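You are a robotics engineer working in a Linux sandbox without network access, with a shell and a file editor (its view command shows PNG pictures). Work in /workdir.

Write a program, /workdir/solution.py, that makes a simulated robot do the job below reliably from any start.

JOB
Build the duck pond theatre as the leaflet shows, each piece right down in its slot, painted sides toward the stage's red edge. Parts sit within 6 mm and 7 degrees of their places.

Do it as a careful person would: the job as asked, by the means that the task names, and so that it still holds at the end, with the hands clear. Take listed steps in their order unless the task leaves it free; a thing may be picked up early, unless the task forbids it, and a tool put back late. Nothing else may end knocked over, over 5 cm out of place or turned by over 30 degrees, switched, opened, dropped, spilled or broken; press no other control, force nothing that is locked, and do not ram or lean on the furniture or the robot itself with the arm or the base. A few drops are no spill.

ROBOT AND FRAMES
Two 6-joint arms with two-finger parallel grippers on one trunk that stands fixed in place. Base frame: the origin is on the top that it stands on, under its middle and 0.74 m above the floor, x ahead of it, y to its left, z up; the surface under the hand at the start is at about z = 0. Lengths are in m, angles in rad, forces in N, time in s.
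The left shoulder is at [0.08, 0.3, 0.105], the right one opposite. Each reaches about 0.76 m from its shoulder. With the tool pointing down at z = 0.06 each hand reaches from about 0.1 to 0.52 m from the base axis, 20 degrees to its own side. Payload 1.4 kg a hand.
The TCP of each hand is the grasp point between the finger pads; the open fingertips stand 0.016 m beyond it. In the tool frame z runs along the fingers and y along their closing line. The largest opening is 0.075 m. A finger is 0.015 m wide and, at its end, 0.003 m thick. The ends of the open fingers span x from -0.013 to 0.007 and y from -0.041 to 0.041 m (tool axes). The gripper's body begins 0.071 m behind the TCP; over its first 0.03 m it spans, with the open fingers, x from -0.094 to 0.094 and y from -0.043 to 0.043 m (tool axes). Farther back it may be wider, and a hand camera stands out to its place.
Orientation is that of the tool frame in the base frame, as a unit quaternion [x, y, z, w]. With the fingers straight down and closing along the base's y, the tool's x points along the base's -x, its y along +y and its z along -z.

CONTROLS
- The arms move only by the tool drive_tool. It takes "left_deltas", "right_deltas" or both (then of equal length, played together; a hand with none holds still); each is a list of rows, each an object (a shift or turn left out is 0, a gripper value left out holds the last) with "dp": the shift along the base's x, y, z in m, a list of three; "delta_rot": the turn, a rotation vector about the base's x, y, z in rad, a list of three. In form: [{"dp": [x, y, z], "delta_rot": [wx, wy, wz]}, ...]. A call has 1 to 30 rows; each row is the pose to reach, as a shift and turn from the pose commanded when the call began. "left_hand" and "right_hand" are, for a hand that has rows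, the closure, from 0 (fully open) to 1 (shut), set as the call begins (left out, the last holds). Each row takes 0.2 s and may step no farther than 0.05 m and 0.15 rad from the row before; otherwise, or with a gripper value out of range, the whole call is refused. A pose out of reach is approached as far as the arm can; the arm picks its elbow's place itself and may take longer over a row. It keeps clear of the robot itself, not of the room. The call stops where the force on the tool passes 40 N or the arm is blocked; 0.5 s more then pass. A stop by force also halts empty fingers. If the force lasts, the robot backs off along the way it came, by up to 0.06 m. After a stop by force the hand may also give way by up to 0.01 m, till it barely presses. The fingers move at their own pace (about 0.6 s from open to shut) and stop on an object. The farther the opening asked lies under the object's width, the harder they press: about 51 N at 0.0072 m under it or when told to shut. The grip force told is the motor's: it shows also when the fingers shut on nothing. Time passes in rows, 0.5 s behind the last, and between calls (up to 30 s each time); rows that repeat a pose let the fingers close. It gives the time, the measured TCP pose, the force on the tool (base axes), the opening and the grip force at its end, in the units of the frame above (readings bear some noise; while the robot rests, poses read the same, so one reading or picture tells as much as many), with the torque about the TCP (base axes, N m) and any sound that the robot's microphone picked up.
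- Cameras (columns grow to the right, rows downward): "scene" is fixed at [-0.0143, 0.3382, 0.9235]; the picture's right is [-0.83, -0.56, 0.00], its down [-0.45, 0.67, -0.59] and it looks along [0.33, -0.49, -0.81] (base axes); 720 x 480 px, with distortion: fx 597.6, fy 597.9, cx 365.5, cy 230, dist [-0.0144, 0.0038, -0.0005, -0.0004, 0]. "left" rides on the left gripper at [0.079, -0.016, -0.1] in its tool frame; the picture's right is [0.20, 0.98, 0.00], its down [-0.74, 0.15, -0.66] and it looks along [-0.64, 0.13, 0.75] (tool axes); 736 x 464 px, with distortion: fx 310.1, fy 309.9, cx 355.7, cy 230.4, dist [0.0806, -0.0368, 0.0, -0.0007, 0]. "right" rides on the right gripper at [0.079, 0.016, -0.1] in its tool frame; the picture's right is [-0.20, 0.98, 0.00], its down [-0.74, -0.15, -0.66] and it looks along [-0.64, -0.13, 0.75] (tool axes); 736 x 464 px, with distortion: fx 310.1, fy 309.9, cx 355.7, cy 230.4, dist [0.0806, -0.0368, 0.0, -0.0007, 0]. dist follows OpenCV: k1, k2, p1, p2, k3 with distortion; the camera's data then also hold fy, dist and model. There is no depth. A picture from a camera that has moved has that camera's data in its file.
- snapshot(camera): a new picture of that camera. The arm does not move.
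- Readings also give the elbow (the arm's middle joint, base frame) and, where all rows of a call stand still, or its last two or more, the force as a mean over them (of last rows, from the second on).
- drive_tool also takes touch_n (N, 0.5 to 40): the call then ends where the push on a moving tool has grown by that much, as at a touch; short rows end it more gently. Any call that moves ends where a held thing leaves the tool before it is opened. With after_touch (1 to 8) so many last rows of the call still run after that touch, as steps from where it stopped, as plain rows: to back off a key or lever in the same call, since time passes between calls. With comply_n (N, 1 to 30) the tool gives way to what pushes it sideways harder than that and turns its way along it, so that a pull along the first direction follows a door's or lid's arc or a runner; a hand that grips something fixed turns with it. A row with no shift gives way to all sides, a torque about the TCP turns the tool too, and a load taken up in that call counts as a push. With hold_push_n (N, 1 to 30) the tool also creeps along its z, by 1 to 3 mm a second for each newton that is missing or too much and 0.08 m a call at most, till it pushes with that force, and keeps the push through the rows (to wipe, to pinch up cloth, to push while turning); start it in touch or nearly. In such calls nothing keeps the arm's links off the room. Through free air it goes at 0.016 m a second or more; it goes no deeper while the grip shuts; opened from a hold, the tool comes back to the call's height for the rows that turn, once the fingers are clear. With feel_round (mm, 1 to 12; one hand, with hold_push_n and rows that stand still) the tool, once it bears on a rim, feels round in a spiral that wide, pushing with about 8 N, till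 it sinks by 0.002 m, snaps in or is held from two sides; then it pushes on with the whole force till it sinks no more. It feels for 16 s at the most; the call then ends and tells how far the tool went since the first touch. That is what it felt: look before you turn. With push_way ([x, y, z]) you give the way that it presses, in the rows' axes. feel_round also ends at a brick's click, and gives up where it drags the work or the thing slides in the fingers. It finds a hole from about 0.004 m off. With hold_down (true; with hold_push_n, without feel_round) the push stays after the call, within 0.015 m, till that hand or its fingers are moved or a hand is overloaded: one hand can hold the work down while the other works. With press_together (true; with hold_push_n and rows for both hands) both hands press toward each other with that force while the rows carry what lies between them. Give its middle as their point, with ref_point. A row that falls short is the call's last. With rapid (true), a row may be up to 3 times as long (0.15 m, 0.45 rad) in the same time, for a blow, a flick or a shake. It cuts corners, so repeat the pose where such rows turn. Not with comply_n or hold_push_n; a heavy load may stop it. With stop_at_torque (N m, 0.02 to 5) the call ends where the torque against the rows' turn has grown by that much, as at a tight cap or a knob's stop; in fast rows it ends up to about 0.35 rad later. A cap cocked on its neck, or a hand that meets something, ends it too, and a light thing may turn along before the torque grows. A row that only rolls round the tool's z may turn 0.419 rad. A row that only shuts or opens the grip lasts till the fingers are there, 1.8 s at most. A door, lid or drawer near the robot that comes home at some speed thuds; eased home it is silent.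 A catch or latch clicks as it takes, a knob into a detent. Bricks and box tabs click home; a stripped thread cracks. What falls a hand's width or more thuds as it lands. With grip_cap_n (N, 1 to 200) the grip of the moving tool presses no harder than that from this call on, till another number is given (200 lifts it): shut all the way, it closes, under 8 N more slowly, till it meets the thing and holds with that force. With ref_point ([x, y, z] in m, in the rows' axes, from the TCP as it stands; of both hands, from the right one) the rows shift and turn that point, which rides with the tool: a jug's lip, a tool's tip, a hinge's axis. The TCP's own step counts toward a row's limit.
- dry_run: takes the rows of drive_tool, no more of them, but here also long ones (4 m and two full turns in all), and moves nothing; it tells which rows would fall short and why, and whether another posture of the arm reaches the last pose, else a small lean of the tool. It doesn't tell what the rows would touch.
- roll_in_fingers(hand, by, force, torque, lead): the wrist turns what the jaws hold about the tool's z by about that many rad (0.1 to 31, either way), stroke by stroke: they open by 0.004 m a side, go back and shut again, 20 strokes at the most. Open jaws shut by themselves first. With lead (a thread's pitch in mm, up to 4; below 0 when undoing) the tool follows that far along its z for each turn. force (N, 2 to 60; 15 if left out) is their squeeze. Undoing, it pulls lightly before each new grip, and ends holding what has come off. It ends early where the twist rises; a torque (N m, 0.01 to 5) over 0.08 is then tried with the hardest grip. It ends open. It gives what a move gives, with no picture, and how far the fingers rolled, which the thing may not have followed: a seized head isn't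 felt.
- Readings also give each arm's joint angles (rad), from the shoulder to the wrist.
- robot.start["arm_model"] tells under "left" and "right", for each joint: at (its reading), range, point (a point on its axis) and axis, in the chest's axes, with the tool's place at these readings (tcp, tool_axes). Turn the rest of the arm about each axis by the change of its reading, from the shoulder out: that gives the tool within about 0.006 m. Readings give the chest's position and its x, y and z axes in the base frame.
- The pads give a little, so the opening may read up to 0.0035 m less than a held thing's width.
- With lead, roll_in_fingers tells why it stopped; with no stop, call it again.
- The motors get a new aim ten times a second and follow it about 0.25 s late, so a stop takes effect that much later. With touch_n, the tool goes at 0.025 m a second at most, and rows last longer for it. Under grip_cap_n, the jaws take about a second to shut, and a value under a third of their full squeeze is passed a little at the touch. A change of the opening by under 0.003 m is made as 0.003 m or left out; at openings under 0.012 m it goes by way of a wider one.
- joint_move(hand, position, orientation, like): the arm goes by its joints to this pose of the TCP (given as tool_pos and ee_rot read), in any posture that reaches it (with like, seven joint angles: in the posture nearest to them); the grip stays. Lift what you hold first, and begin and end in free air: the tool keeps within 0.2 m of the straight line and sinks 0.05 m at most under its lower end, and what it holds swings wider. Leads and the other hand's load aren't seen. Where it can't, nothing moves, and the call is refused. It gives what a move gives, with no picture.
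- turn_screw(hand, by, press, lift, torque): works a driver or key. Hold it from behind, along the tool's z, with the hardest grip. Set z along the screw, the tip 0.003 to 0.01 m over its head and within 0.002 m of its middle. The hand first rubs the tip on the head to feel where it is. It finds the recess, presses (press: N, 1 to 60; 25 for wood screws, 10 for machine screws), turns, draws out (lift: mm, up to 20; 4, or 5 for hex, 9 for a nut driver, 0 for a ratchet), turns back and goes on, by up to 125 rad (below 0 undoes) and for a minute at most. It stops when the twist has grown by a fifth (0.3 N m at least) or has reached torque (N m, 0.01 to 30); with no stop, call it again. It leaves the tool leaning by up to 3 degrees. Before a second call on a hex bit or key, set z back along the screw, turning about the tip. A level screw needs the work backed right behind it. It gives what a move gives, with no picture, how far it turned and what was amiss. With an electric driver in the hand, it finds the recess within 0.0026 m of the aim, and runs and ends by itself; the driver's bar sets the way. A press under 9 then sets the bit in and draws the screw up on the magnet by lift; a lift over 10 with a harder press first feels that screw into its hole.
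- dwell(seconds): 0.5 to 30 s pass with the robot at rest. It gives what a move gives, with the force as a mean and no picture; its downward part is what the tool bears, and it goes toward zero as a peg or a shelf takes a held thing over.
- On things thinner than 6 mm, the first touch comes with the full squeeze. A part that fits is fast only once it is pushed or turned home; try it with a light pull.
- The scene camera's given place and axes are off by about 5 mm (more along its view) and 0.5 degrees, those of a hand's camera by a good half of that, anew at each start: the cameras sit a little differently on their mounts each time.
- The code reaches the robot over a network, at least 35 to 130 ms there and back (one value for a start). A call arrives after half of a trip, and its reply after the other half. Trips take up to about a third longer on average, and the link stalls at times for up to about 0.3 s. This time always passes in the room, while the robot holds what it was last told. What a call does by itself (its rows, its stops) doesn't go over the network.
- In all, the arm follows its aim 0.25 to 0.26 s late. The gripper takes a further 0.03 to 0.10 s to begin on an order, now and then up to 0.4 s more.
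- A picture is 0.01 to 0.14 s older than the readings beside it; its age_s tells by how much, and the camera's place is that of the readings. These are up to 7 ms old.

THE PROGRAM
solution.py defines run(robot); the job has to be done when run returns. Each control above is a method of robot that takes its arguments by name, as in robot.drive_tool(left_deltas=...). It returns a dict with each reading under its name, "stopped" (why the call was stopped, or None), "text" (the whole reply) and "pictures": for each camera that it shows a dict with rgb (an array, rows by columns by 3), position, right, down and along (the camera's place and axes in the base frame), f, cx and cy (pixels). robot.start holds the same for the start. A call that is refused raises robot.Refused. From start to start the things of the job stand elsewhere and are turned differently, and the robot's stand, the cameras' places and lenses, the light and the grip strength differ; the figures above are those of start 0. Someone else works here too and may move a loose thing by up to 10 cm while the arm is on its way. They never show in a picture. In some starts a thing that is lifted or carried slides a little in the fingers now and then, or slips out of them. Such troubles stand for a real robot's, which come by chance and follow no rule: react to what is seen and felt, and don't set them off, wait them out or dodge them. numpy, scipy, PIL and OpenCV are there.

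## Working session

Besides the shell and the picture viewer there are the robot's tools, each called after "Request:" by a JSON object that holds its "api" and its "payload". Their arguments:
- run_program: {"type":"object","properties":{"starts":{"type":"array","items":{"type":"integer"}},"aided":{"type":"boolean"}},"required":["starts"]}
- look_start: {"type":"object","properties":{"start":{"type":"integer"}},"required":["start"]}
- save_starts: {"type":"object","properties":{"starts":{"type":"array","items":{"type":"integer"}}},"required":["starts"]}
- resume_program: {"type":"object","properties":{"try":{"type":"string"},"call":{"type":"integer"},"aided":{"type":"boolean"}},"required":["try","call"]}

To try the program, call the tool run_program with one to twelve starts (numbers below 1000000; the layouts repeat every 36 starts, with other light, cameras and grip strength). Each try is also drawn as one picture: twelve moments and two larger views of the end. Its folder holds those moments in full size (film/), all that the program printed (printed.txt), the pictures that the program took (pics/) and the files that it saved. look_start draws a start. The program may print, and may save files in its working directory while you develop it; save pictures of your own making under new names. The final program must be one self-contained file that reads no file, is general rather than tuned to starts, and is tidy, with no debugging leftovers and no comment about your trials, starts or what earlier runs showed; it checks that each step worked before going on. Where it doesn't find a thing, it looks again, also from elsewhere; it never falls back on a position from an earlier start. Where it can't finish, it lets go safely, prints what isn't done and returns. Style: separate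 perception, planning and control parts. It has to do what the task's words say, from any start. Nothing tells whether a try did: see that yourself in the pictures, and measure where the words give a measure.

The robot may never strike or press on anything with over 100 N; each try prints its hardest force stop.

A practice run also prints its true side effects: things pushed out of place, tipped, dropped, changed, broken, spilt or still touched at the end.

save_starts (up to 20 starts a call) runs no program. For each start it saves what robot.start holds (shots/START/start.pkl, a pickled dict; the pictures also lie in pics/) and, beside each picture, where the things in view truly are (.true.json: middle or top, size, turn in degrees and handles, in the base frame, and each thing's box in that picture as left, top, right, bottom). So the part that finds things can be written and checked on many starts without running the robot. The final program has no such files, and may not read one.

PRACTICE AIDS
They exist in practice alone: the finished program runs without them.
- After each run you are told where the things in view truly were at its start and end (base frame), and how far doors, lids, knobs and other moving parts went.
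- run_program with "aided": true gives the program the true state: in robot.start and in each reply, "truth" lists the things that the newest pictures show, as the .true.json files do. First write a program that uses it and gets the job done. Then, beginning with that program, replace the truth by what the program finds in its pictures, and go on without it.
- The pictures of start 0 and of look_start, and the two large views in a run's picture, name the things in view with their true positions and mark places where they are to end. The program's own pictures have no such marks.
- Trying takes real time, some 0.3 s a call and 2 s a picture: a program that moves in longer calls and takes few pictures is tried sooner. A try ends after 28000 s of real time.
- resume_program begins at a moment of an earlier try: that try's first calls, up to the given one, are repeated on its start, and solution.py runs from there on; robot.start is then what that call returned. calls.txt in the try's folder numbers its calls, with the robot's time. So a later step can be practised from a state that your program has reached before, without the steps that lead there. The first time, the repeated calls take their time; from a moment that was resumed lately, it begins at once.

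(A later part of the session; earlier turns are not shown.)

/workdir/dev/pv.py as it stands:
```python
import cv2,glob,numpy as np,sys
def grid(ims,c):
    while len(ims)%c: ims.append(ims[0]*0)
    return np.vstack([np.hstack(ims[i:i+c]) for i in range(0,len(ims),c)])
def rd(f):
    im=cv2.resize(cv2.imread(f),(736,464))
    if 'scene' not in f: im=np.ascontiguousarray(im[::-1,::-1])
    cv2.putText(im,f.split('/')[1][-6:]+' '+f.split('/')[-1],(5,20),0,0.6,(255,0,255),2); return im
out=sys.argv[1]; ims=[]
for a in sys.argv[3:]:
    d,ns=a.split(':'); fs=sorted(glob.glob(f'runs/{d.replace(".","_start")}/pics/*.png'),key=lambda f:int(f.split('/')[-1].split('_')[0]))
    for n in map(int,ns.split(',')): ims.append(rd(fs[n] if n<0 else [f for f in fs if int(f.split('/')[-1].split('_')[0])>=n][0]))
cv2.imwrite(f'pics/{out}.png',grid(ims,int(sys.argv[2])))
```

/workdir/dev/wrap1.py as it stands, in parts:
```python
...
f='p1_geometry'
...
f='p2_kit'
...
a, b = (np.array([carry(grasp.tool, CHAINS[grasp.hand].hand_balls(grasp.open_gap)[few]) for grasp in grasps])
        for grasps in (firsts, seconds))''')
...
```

View /workdir/pics/a.png

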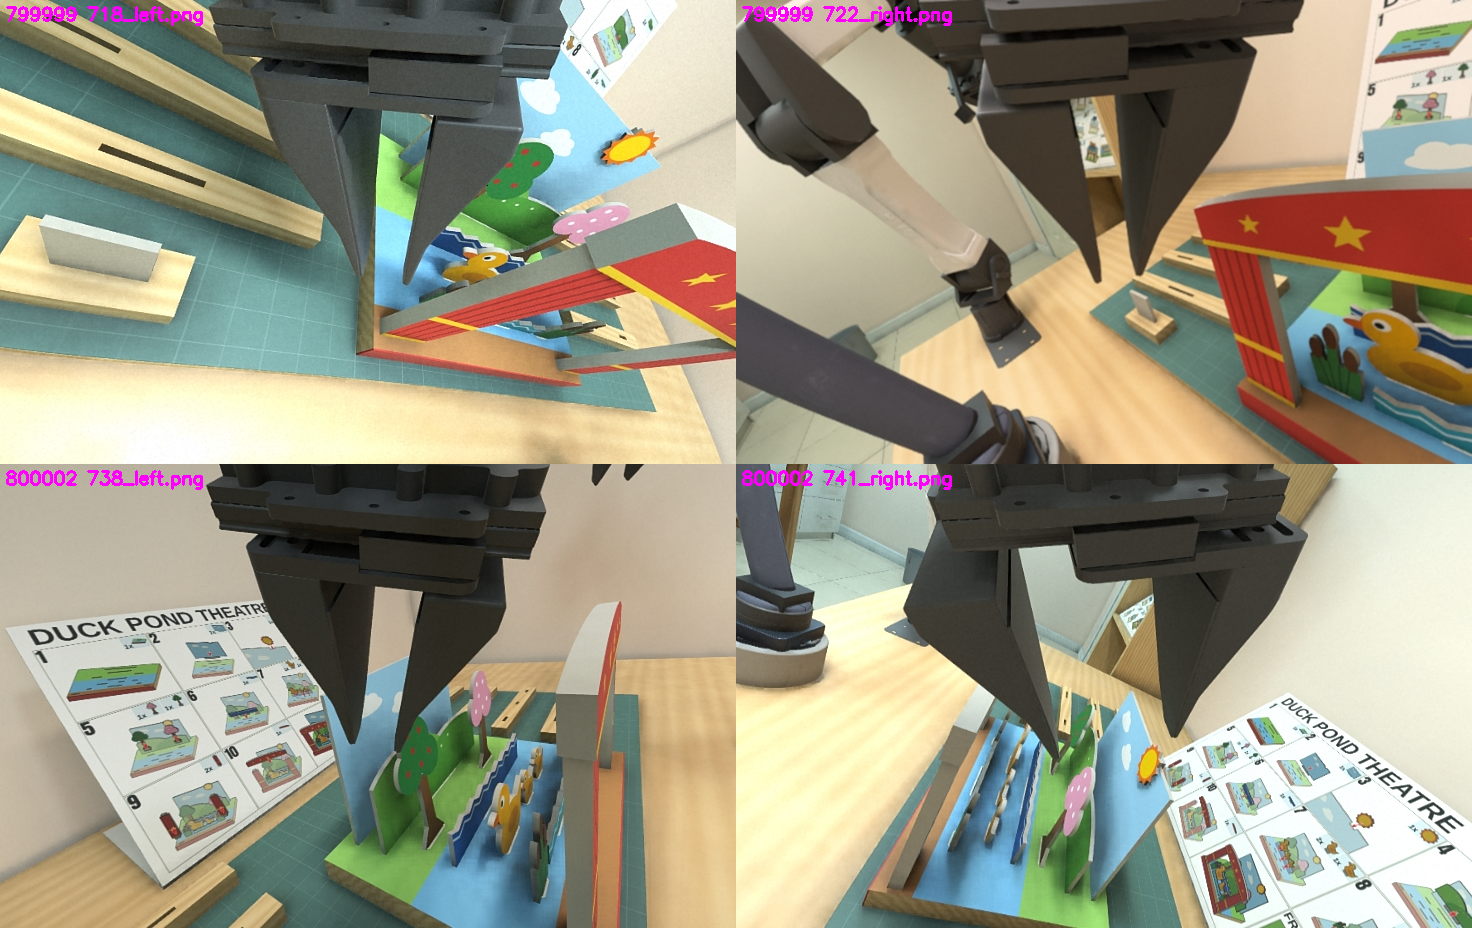

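View /workdir/pics/b.png

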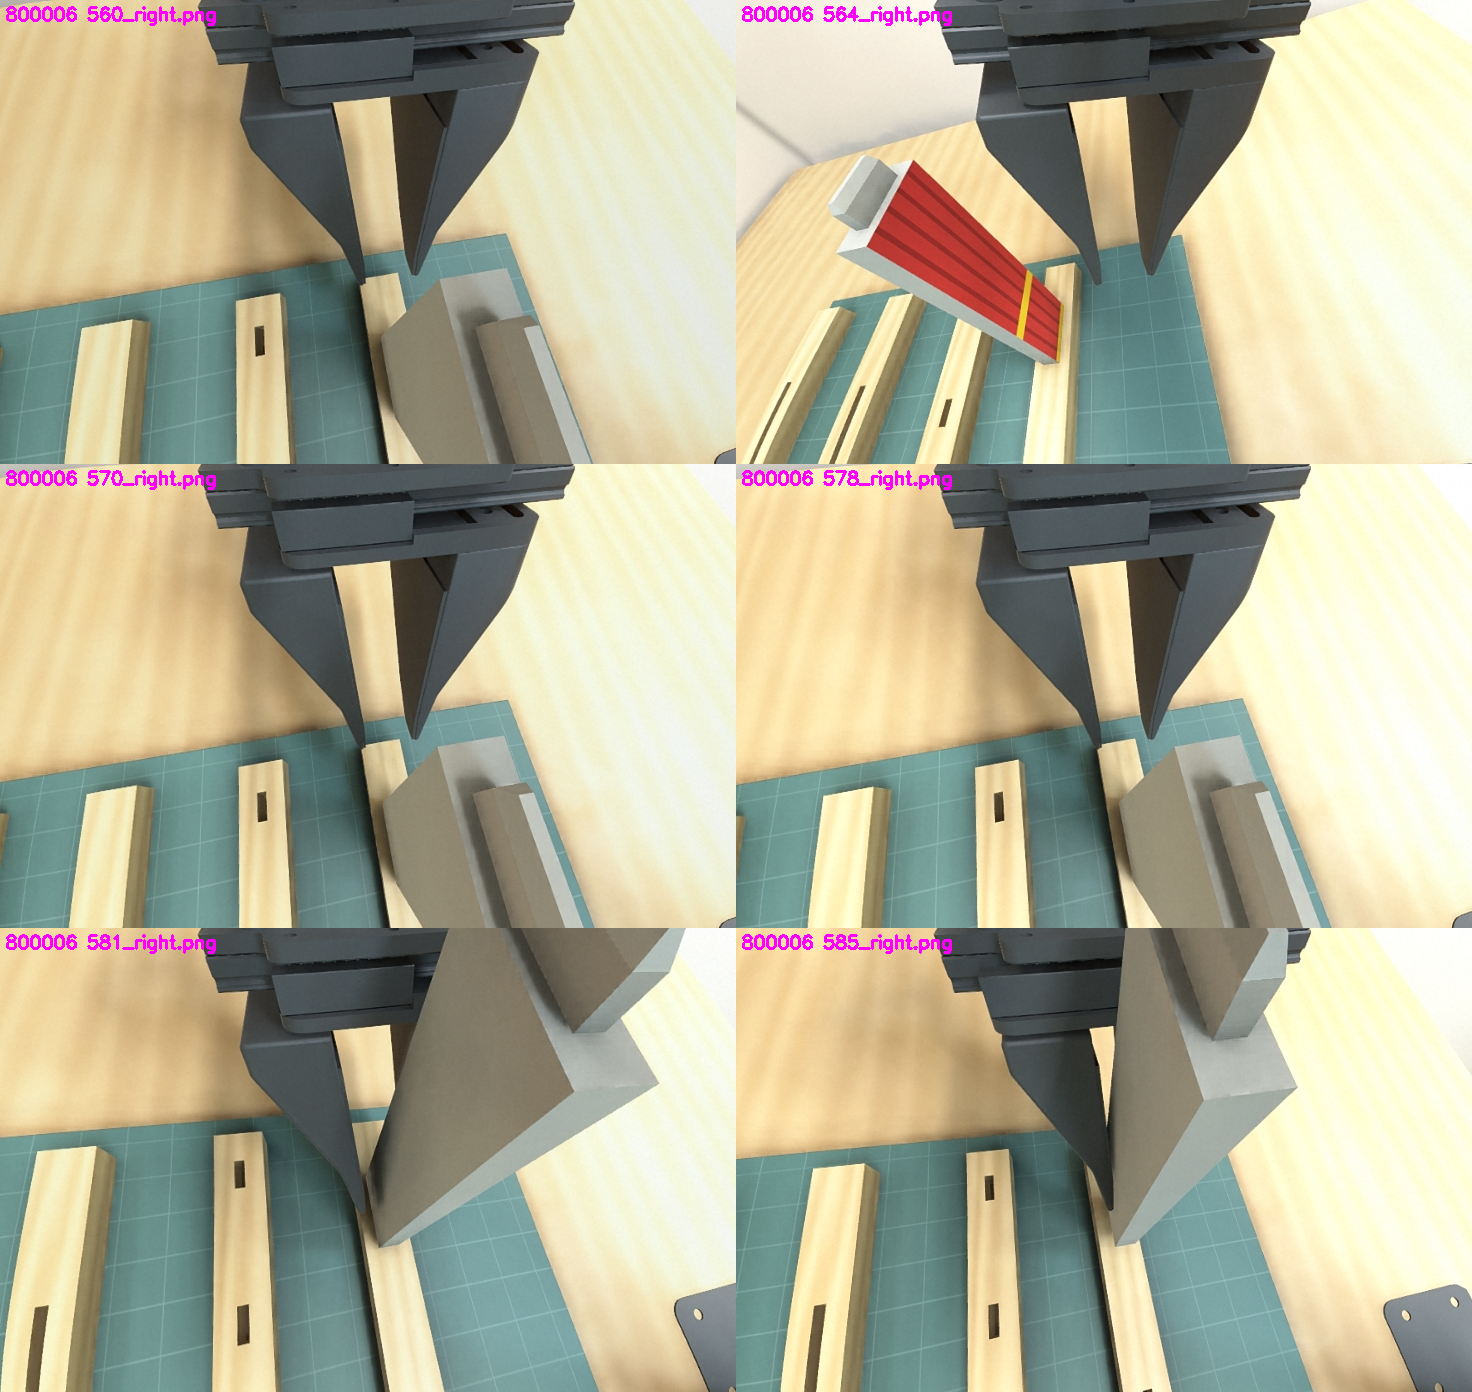

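```bash
cd /workdir; python3 dev/pv.py a 2 030.799999:-6,-5,-4,-3; for d in runs/029_*; do echo $d; grep -A4 "grasp right pillar" $d/full.txt | grep "look" | head -3 | cut -c1-190; done
```

```text
runs/029_start699990
    look 524 right b:516/0.97 stage:0/0.00 right:98/0.68 [-0. -0.1 -0. -2.7 -0.9 0.5] [-0. 0. 0. 0. 0. -0.] [ 0. -0.1 0.2 0.8 -0.7 5.8]
    look 526 right b:617/0.90 stage:0/0.00 right:115/0.87 [ 0.1 -0.1 -0.4 0.7 2.6 -1. ] [ 0. -0. 0. -0. 0. 0.] [-0.1 0.  0.2 -0.9 3.7 -4.9]
runs/029_start699993
    look 474 right b:541/0.94 stage:0/0.00 right:88/0.52 [-0.3 0.1 -0.8 -2.9 -0.3 2.6] [-0. 0. -0. 0. 0. -0.] [-0. -0.1 0.1 -0.  2.6 -0.4]
    look 474 right b:541/0.94 stage:0/0.00 right:86/0.53 J:right [-0.3 0.1 -0.8 -2.9 -0.2 2.6] [-0. 0. -0. 0. 0. -0.] [ 0. -0.1 0.7 1.3 4.2 -0.7]
    look 474 right b:541/0.94 stage:0/0.00 right:86/0.53 J:right [-0.3 0.1 -0.8 -2.9 -0.3 2.5] [-0. 0. -0. 0. 0. -0.] [ 0. -0.1 0.7 1.3 4.2 -1.1]
runs/029_start699997
    look 511 right b:530/0.94 stage:0/0.00 right:94/0.56 [ 0.3 0. -0.2 -0.9 1.7 -0.4] [ 0. -0. 0. 0. 0. 0.] [ 0.1 -0.1 0.2 -0.  0.9 4.1]
    look 511 right b:528/0.94 stage:0/0.00 right:97/0.46 J:right [ 0.3 0. -0.2 -0.8 1.8 -0.5] [ 0. -0. 0. 0. 0. 0.] [ -0.  0.4 11.8 -16.9 43.  3.6]
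    look 511 right b:522/0.99 stage:0/0.00 right:45/0.71 J:right [ 0.3 0. -0.2 -0.8 1.6 -0.5] [ 0. -0. 0. 0. 0. 0.] [ 0.2 -0.2 6.1 -4.5 83.1 1.1]
runs/029_start699999
    look 505 right b:545/0.97 stage:0/0.00 right:99/0.70 [-0.2 -0. -0.3 -1.  1.2 0.6] [-0. 0. 0. 0. 0. -0.] [-0.1 -0.1 0.1 0.3 2.1 -1.2]
    look 507 right b:654/0.91 stage:0/0.00 right:119/0.75 [-0.1 -0.4 -0.5 1.1 3.4 -3.5] [-0. -0. 0. 0. -0. 0.] [ 0.  0.  0.1 -0.8 1.3 0.8]
runs/029_start700000
    look 514 right b:523/0.86 stage:0/0.00 right:89/0.27 [ 0.4 -0.1 -0.7 -3.6 1.6 1. ] [0. 0. 0. 0. 0. 0.] [-0.1 0.1 -0. -0.2 16. -1.3]
    look 514 right b:517/0.88 stage:0/0.00 right:39/0.55 J:right [ 0.4 -0.1 -0.7 -3.6 1.5 0.9] [0. 0. 0. 0. 0. 0.] [ 0.2  0.  9.7 -14.7 94.3  1.5]
    look 514 right b:496/0.86 stage:0/0.00 right:86/0.15 J:right [ 0.4 -0.1 -0.7 -3.5 1.6 1. ] [ 0. -0. 0. 0. 0. 0.] [ 0.6 -0.4 -6.2 67.8 71.3 4.3]
runs/029_start700005
    look 508 right b:520/0.96 stage:0/0.00 right:86/0.69 [ 0.3 -0.2 -0.5 -2.3 1.5 -0.1] [ 0. -0. -0. 0. 0. 0.] [ 0.1 0.  0.2 -0.9 0.7 2.7]
    look 510 right b:616/0.92 stage:0/0.00 right:121/0.88 [ 0.2 -0.3 -0.4 -1.3 2. -0. ] [ 0. -0. -0. -0. -0. 0.] [-0.1 0.  0.1 -0.4 2.1 -3.1]
runs/029_start700009
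    look 523 right b:516/0.98 stage:0/0.00 right:110/0.76 [ 0.4 0.4 0.5 0.2 1.7 -0.3] [-0. 0. -0. -0. 0. -0.] [ 0. -0.2 0.2 1.3 -0.4 4. ]
    look 525 right b:619/0.93 stage:0/0.00 right:111/0.85 [ 0.2 -0.2 -0.7 -0.3 5.2 -1.9] [ 0. -0. 0. 0. -0. 0.] [-0.  0.1 0.2 -1.  3.3 -3. ]
runs/029_start700010
    look 549 right b:516/0.94 stage:0/0.00 right:78/0.56 [-0.3 0.1 -0.2 -0.5 -0.4 0.8] [-0. 0. -0. 0. 0. -0.] [-0. -0.2 0.3 0.4 2.8 -0.4]
    look 549 right b:516/0.94 stage:0/0.00 right:79/0.55 J:right [-0.3 0.1 -0.2 -0.4 -0.3 0.7] [-0. 0. -0. 0. 0. -0.] [ 0. -0.1 0.8 0.8 3.5 -1.1]
    look 549 right b:511/0.90 stage:0/0.00 right:134/0.21 J:right [-0.3 0.1 -0.1 -0.3 -0.4 0.7] [-0. 0. -0. 0. 0. -0.] [ -0.1 -1.3 -5.9 258.5 52.7 19.5]
runs/029_start700012
    look 530 right b:415/0.89 stage:0/0.00 right:154/0.68 [ 0.1 -0.3 -0.8 -3.3 1.  1.4] [-0. -0. 0. -0. 0. 0.] [-0.1 -0.1 0.2 -0.9 2. -1.8]
    look 530 right b:413/0.90 stage:0/0.00 right:154/0.69 J:right [ 0.2 -0.2 -0.5 -3.3 2.  1. ] [-0. -0. 0. 0. 0. -0.] [-0.1 -0.  0.5 -1.1 3.1 -2.4]
    look 530 right b:468/0.76 stage:0/0.00 right:85/0.05 J:right [ 0.1 -0.2 -0.5 -3.3 1.9 1.3] [ 0. -0. 0. 0. 0. 0.] [ 0.4  0.3 -4.3 -63.6 78.9  2.9]
```

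View /workdir/pics/a.png

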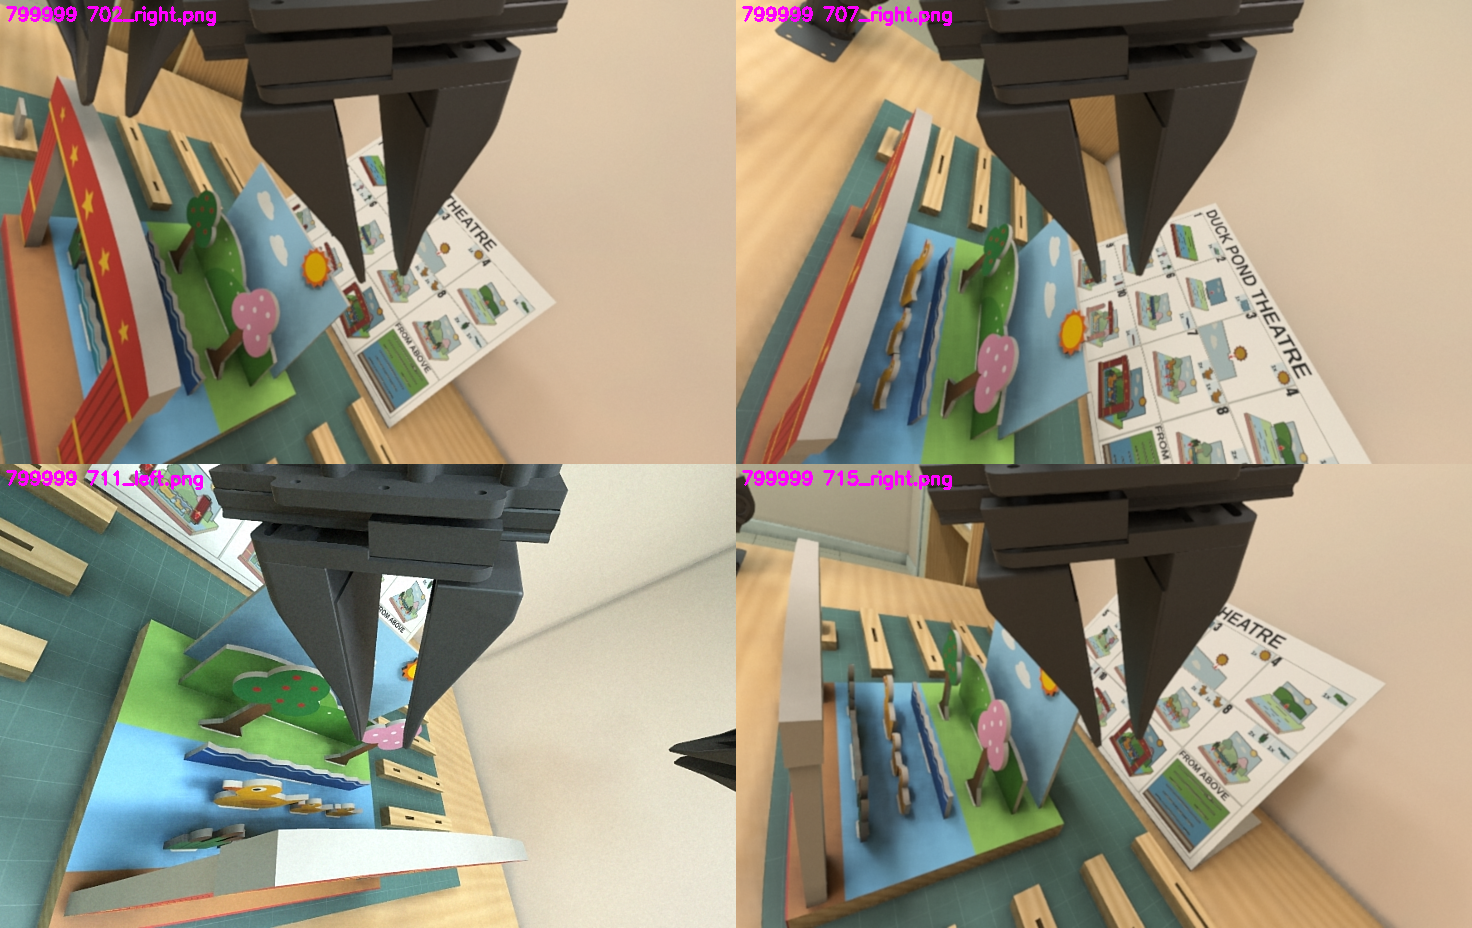

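View /workdir/runs/029_start699997/fits/0511.jpg

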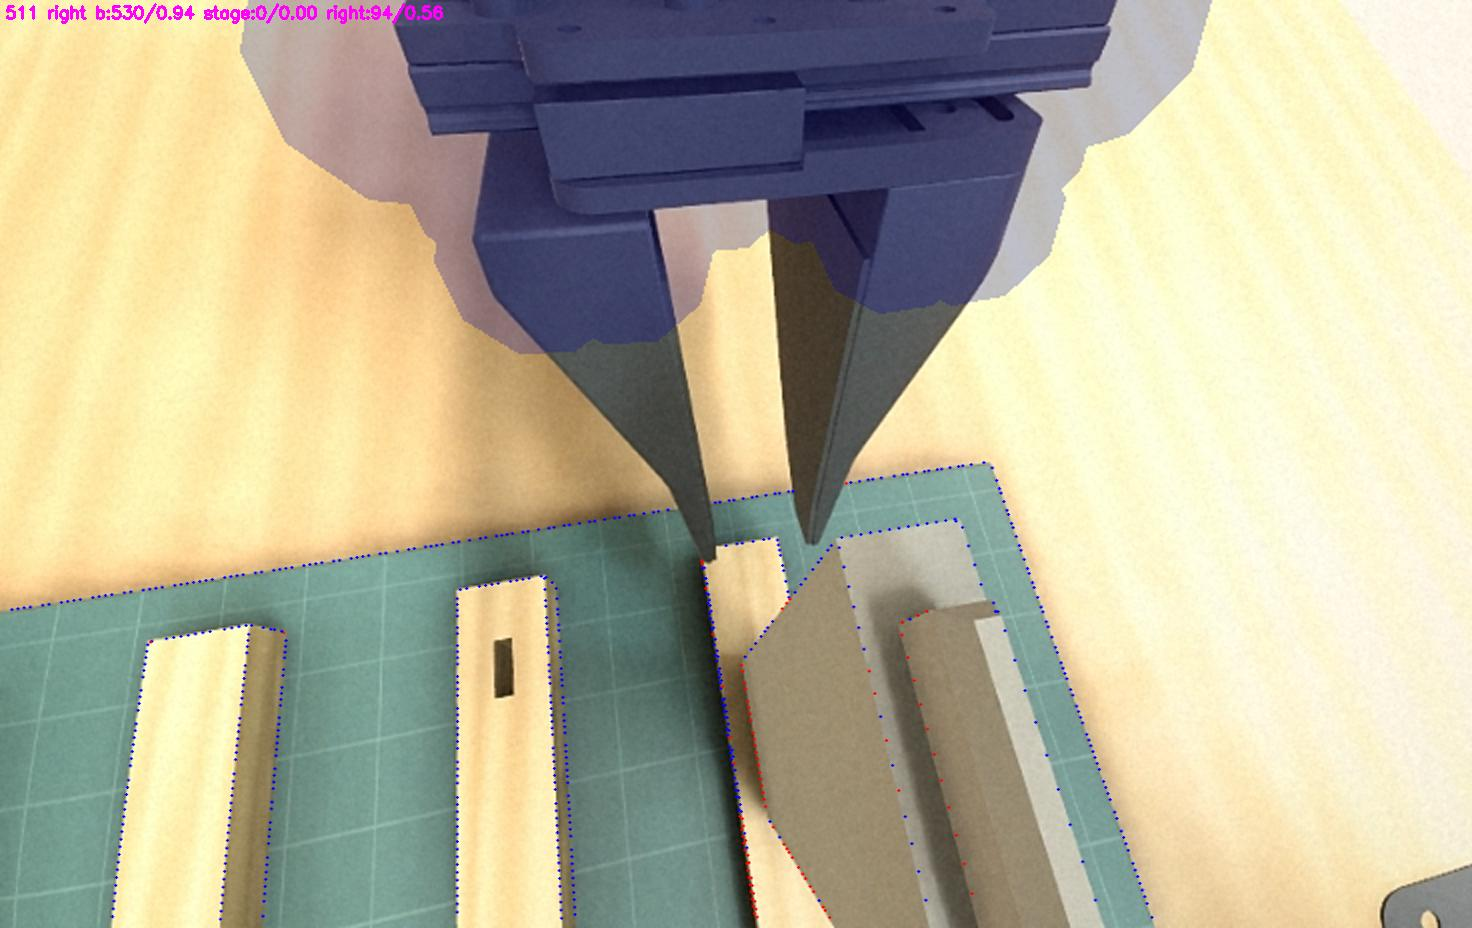

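```bash
cd /workdir; cat dev/t81.py | head -60; grep -A12 "grasp right pillar" runs/029_start700000/full.txt | cut -c1-200
```

```text
"""slip recovery on logged views"""
import sys; sys.path.insert(0,'/workdir/dev')
import lib
from lib import *
import rig,copy
lib.SAY=lambda *a:0; lib.REPORT=lambda *a:0
rng=np.random.default_rng(int(sys.argv[1])); res=collections.defaultdict(list); t0=time.time()
for f in sorted(glob.glob('/workdir/runs/027_start*'))[int(sys.argv[1])%2::2]:
    st=int(f.split('start')[1]); d=rig.load(27,st); states=sorted(int(os.path.basename(x)[:4]) for x in glob.glob(f+'/state/*.pkl'))
    best={}
    for v in d['views']:
        if v['n'] not in best or v['merit']>best[v['n']]['merit']: best[v['n']]=v
    held=lambda v:[t for t in v['targets'] if t and v['carriers'].get(t) in HANDS]
    cand=[v for v in best.values() if v['camera']!='scene' and held(v) and v['sup'][v['targets'].index(held(v)[0])][1]>0.78 and v['sup'][v['targets'].index(held(v)[0])][0]>25]
    for own in (0,1):
        c=[v for v in cand if (v['carriers'][held(v)[0]]==v['camera'])==own]
        for v in rng.choice(c,int(sys.argv[2]),replace=False):
            class R:
                Refused=Exception; start=next(x[2] for x in d['log'] if x[0]!='snapshot')
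                def snapshot(s,camera): p=v['pic']; return {'pictures':{camera:dict(p,rgb=p['rgb'])}}
            b=Builder(R()); rig.restore(b,27,st,max(s for s in states if s<=v['n'])); be=b.belief
            for h in HANDS: be.read(h,v['readings'][h],v['gaps'][h]); be.ways[h]=v['ways'][h]
            be.anchors['stage']=v['stage']; be.state[be.blocks['stage']]=0
            for name,P in v['pieces'].items():
                car=v['carriers'][name]; be.reset(name,World.IN_SLOT,inverse(v['tools'][car] if car in HANDS else v['stage'] if car=='stage' else v['pieces'][car] if car else np.eye(4))@P,car)
            b.world.update(); piece=b.world.pieces[held(v)[0]]; things=[b.world.pieces[t] for t in v['targets'] if t in b.world.pieces]
            be.let_slip(piece.name,spread(0.001,0.0003,0.001,0.003,0.01,0.003))
            view=b.eyes.view(v['camera']); b.eyes.examine(view,*things); s=b.eyes.examine(view,*things)
            if not s.get(piece): continue
            saved=copy.deepcopy(be.__dict__); truth=piece.outline(40); g=be[piece.name]
            for size in (0,3,6,10):
              for mode in ('look','grip'):
                be.__dict__.update(copy.deepcopy(saved)); r=np.random.default_rng([st,v['n'],size]); a=r.uniform(0,7)
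                slip=pose(PINCH+size*MM*np.array([np.cos(a),0,np.sin(a)]),about(1,r.normal()*0.008*size))@pose(-PINCH)
                be.anchors[piece.name]=slip@g; be.state[be.blocks[piece.name]]=0
                be.let_slip(piece.name,spread(np.array([1,.12,1,3,10,3])*0.001) if mode=='look' else spread(.006,0,.006,0,.06,0))
                be.loosen((v['camera'],'drift'),0.1*spread(be.DRIFT)); b.world.update()
                t=time.process_time(); s=b.eyes.examine(view,*things); err=np.linalg.norm(piece.outline(40)-truth,axis=1).max()
                res[own,mode,size].append((err<0.0015,s.get(piece) is True and err>0.002,s.get(piece) is False,time.process_time()-t))
                if s.get(piece) and err>0.002 and not own and size==0: print('wrong',st,v['n'],piece.name,mode,size,err)
for k in sorted(res): print(k,len(res[k]),'ok %.2f wrong %.2f missed %.2f cpu %.2f'%tuple(np.mean(res[k],0)))
print(time.time()-t0)
  [511] grasp right pillar right [ 0.   0.3 -0.9] [ 0.  -6.  21.3] 0.01
    look 514 right b:523/0.86 stage:0/0.00 right:89/0.27 [ 0.4 -0.1 -0.7 -3.6 1.6 1. ] [0. 0. 0. 0. 0. 0.] [-0.1 0.1 -0. -0.2 16. -1.3]
    look 514 right b:517/0.88 stage:0/0.00 right:39/0.55 J:right [ 0.4 -0.1 -0.7 -3.6 1.5 0.9] [0. 0. 0. 0. 0. 0.] [ 0.2  0.  9.7 -14.7 94.3  1.5]
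    look 514 right b:496/0.86 stage:0/0.00 right:86/0.15 J:right [ 0.4 -0.1 -0.7 -3.5 1.6 1. ] [ 0. -0. 0. 0. 0. 0.] [ 0.6 -0.4 -6.2 67.8 71.3 4.3]
  [514] jolted right pillar
  [515] settle [  7.2 -11.1  -6.1 -48.4 -39.   -0.1] glide
  [516] settle [  7.3 -10.9  -6.1 -53.  -32.   -1.6] glide
    look 518 right b:629/0.91 stage:0/0.00 right:122/0.11 [ 0.2 -0.2 -0.3 0.7 2.7 -1.8] [ 0. -0. -0. 0. 0. 0.] [-0.3 1.  0.1 8.7 2.4 -1.2]
    look 518 right b:635/0.91 stage:0/0.00 right:119/0.44 J:right [ 0.2 -0.2 -0.3 0.6 2.7 -1.9] [ 0. -0. 0. -0. -0. 0.] [ -1.2  2.  -0.  -78.2  12.4 -344. ]
    look 518 right b:633/0.90 stage:0/0.00 right:142/0.37 J:right [ 0.2 -0.2 -0.3 0.6 2.7 -1.8] [ 0. -0. 0. 0. -0. 0.] [ -0.7  0.4  -3.2 -76.8  68.5 -101.6]
  [518] jolted right pillar
    look 518 right b:631/0.90 stage:0/0.00 [ 0.2 -0.2 -0.3 0.6 2.7 -1.9] [ 0. -0. -0. -0. 0. 0.]
  [519] shut [ 0.2 -0.3 -0.6  2.2 -4.4 -5.3] 0.0091 0.01
```

```bash
cd /workdir; ls runs/030_start800002/pics | grep png | tail -62 | tr '\n' ' '; python3 - <<'E'
import cv2,glob,numpy as np
fs=sorted(glob.glob('runs/030_start800002/pics/*.png'))[-60:-12]
def rd(f):
    im=cv2.resize(cv2.imread(f),(320,202))
    if 'scene' not in f: im=np.ascontiguousarray(im[::-1,::-1])
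    cv2.putText(im,f.split('/')[-1][:-4],(5,15),0,0.5,(255,0,255),2); return im
ims=[rd(f) for f in fs]
cv2.imwrite('pics/a.png',np.vstack([np.hstack(ims[i:i+6]) for i in range(0,48,6)]))
E
```

```text
572_right.png 575_left.png 580_right.png 583_right.png 586_right.png 589_left.png 590_right.png 592_left.png 593_right.png 595_right.png 597_right.png 599_right.png 601_right.png 604_left.png 605_right.png 608_left.png 609_right.png 613_left.png 616_right.png 618_right.png 621_right.png 623_scene.png 625_right.png 627_right.png 629_right.png 632_right.png 635_right.png 643_right.png 645_right.png 649_right.png 651_right.png 653_right.png 655_right.png 658_right.png 663_right.png 672_right.png 674_right.png 677_right.png 680_right.png 685_right.png 690_left.png 691_right.png 694_left.png 696_left.png 704_right.png 705_left.png 707_right.png 708_left.png 710_left.png 712_left.png 714_left.png 716_left.png 718_left.png 720_left.png 722_left.png 727_right.png 728_left.png 731_left.png 732_right.png 735_right.png 738_left.png 741_right.png 
```

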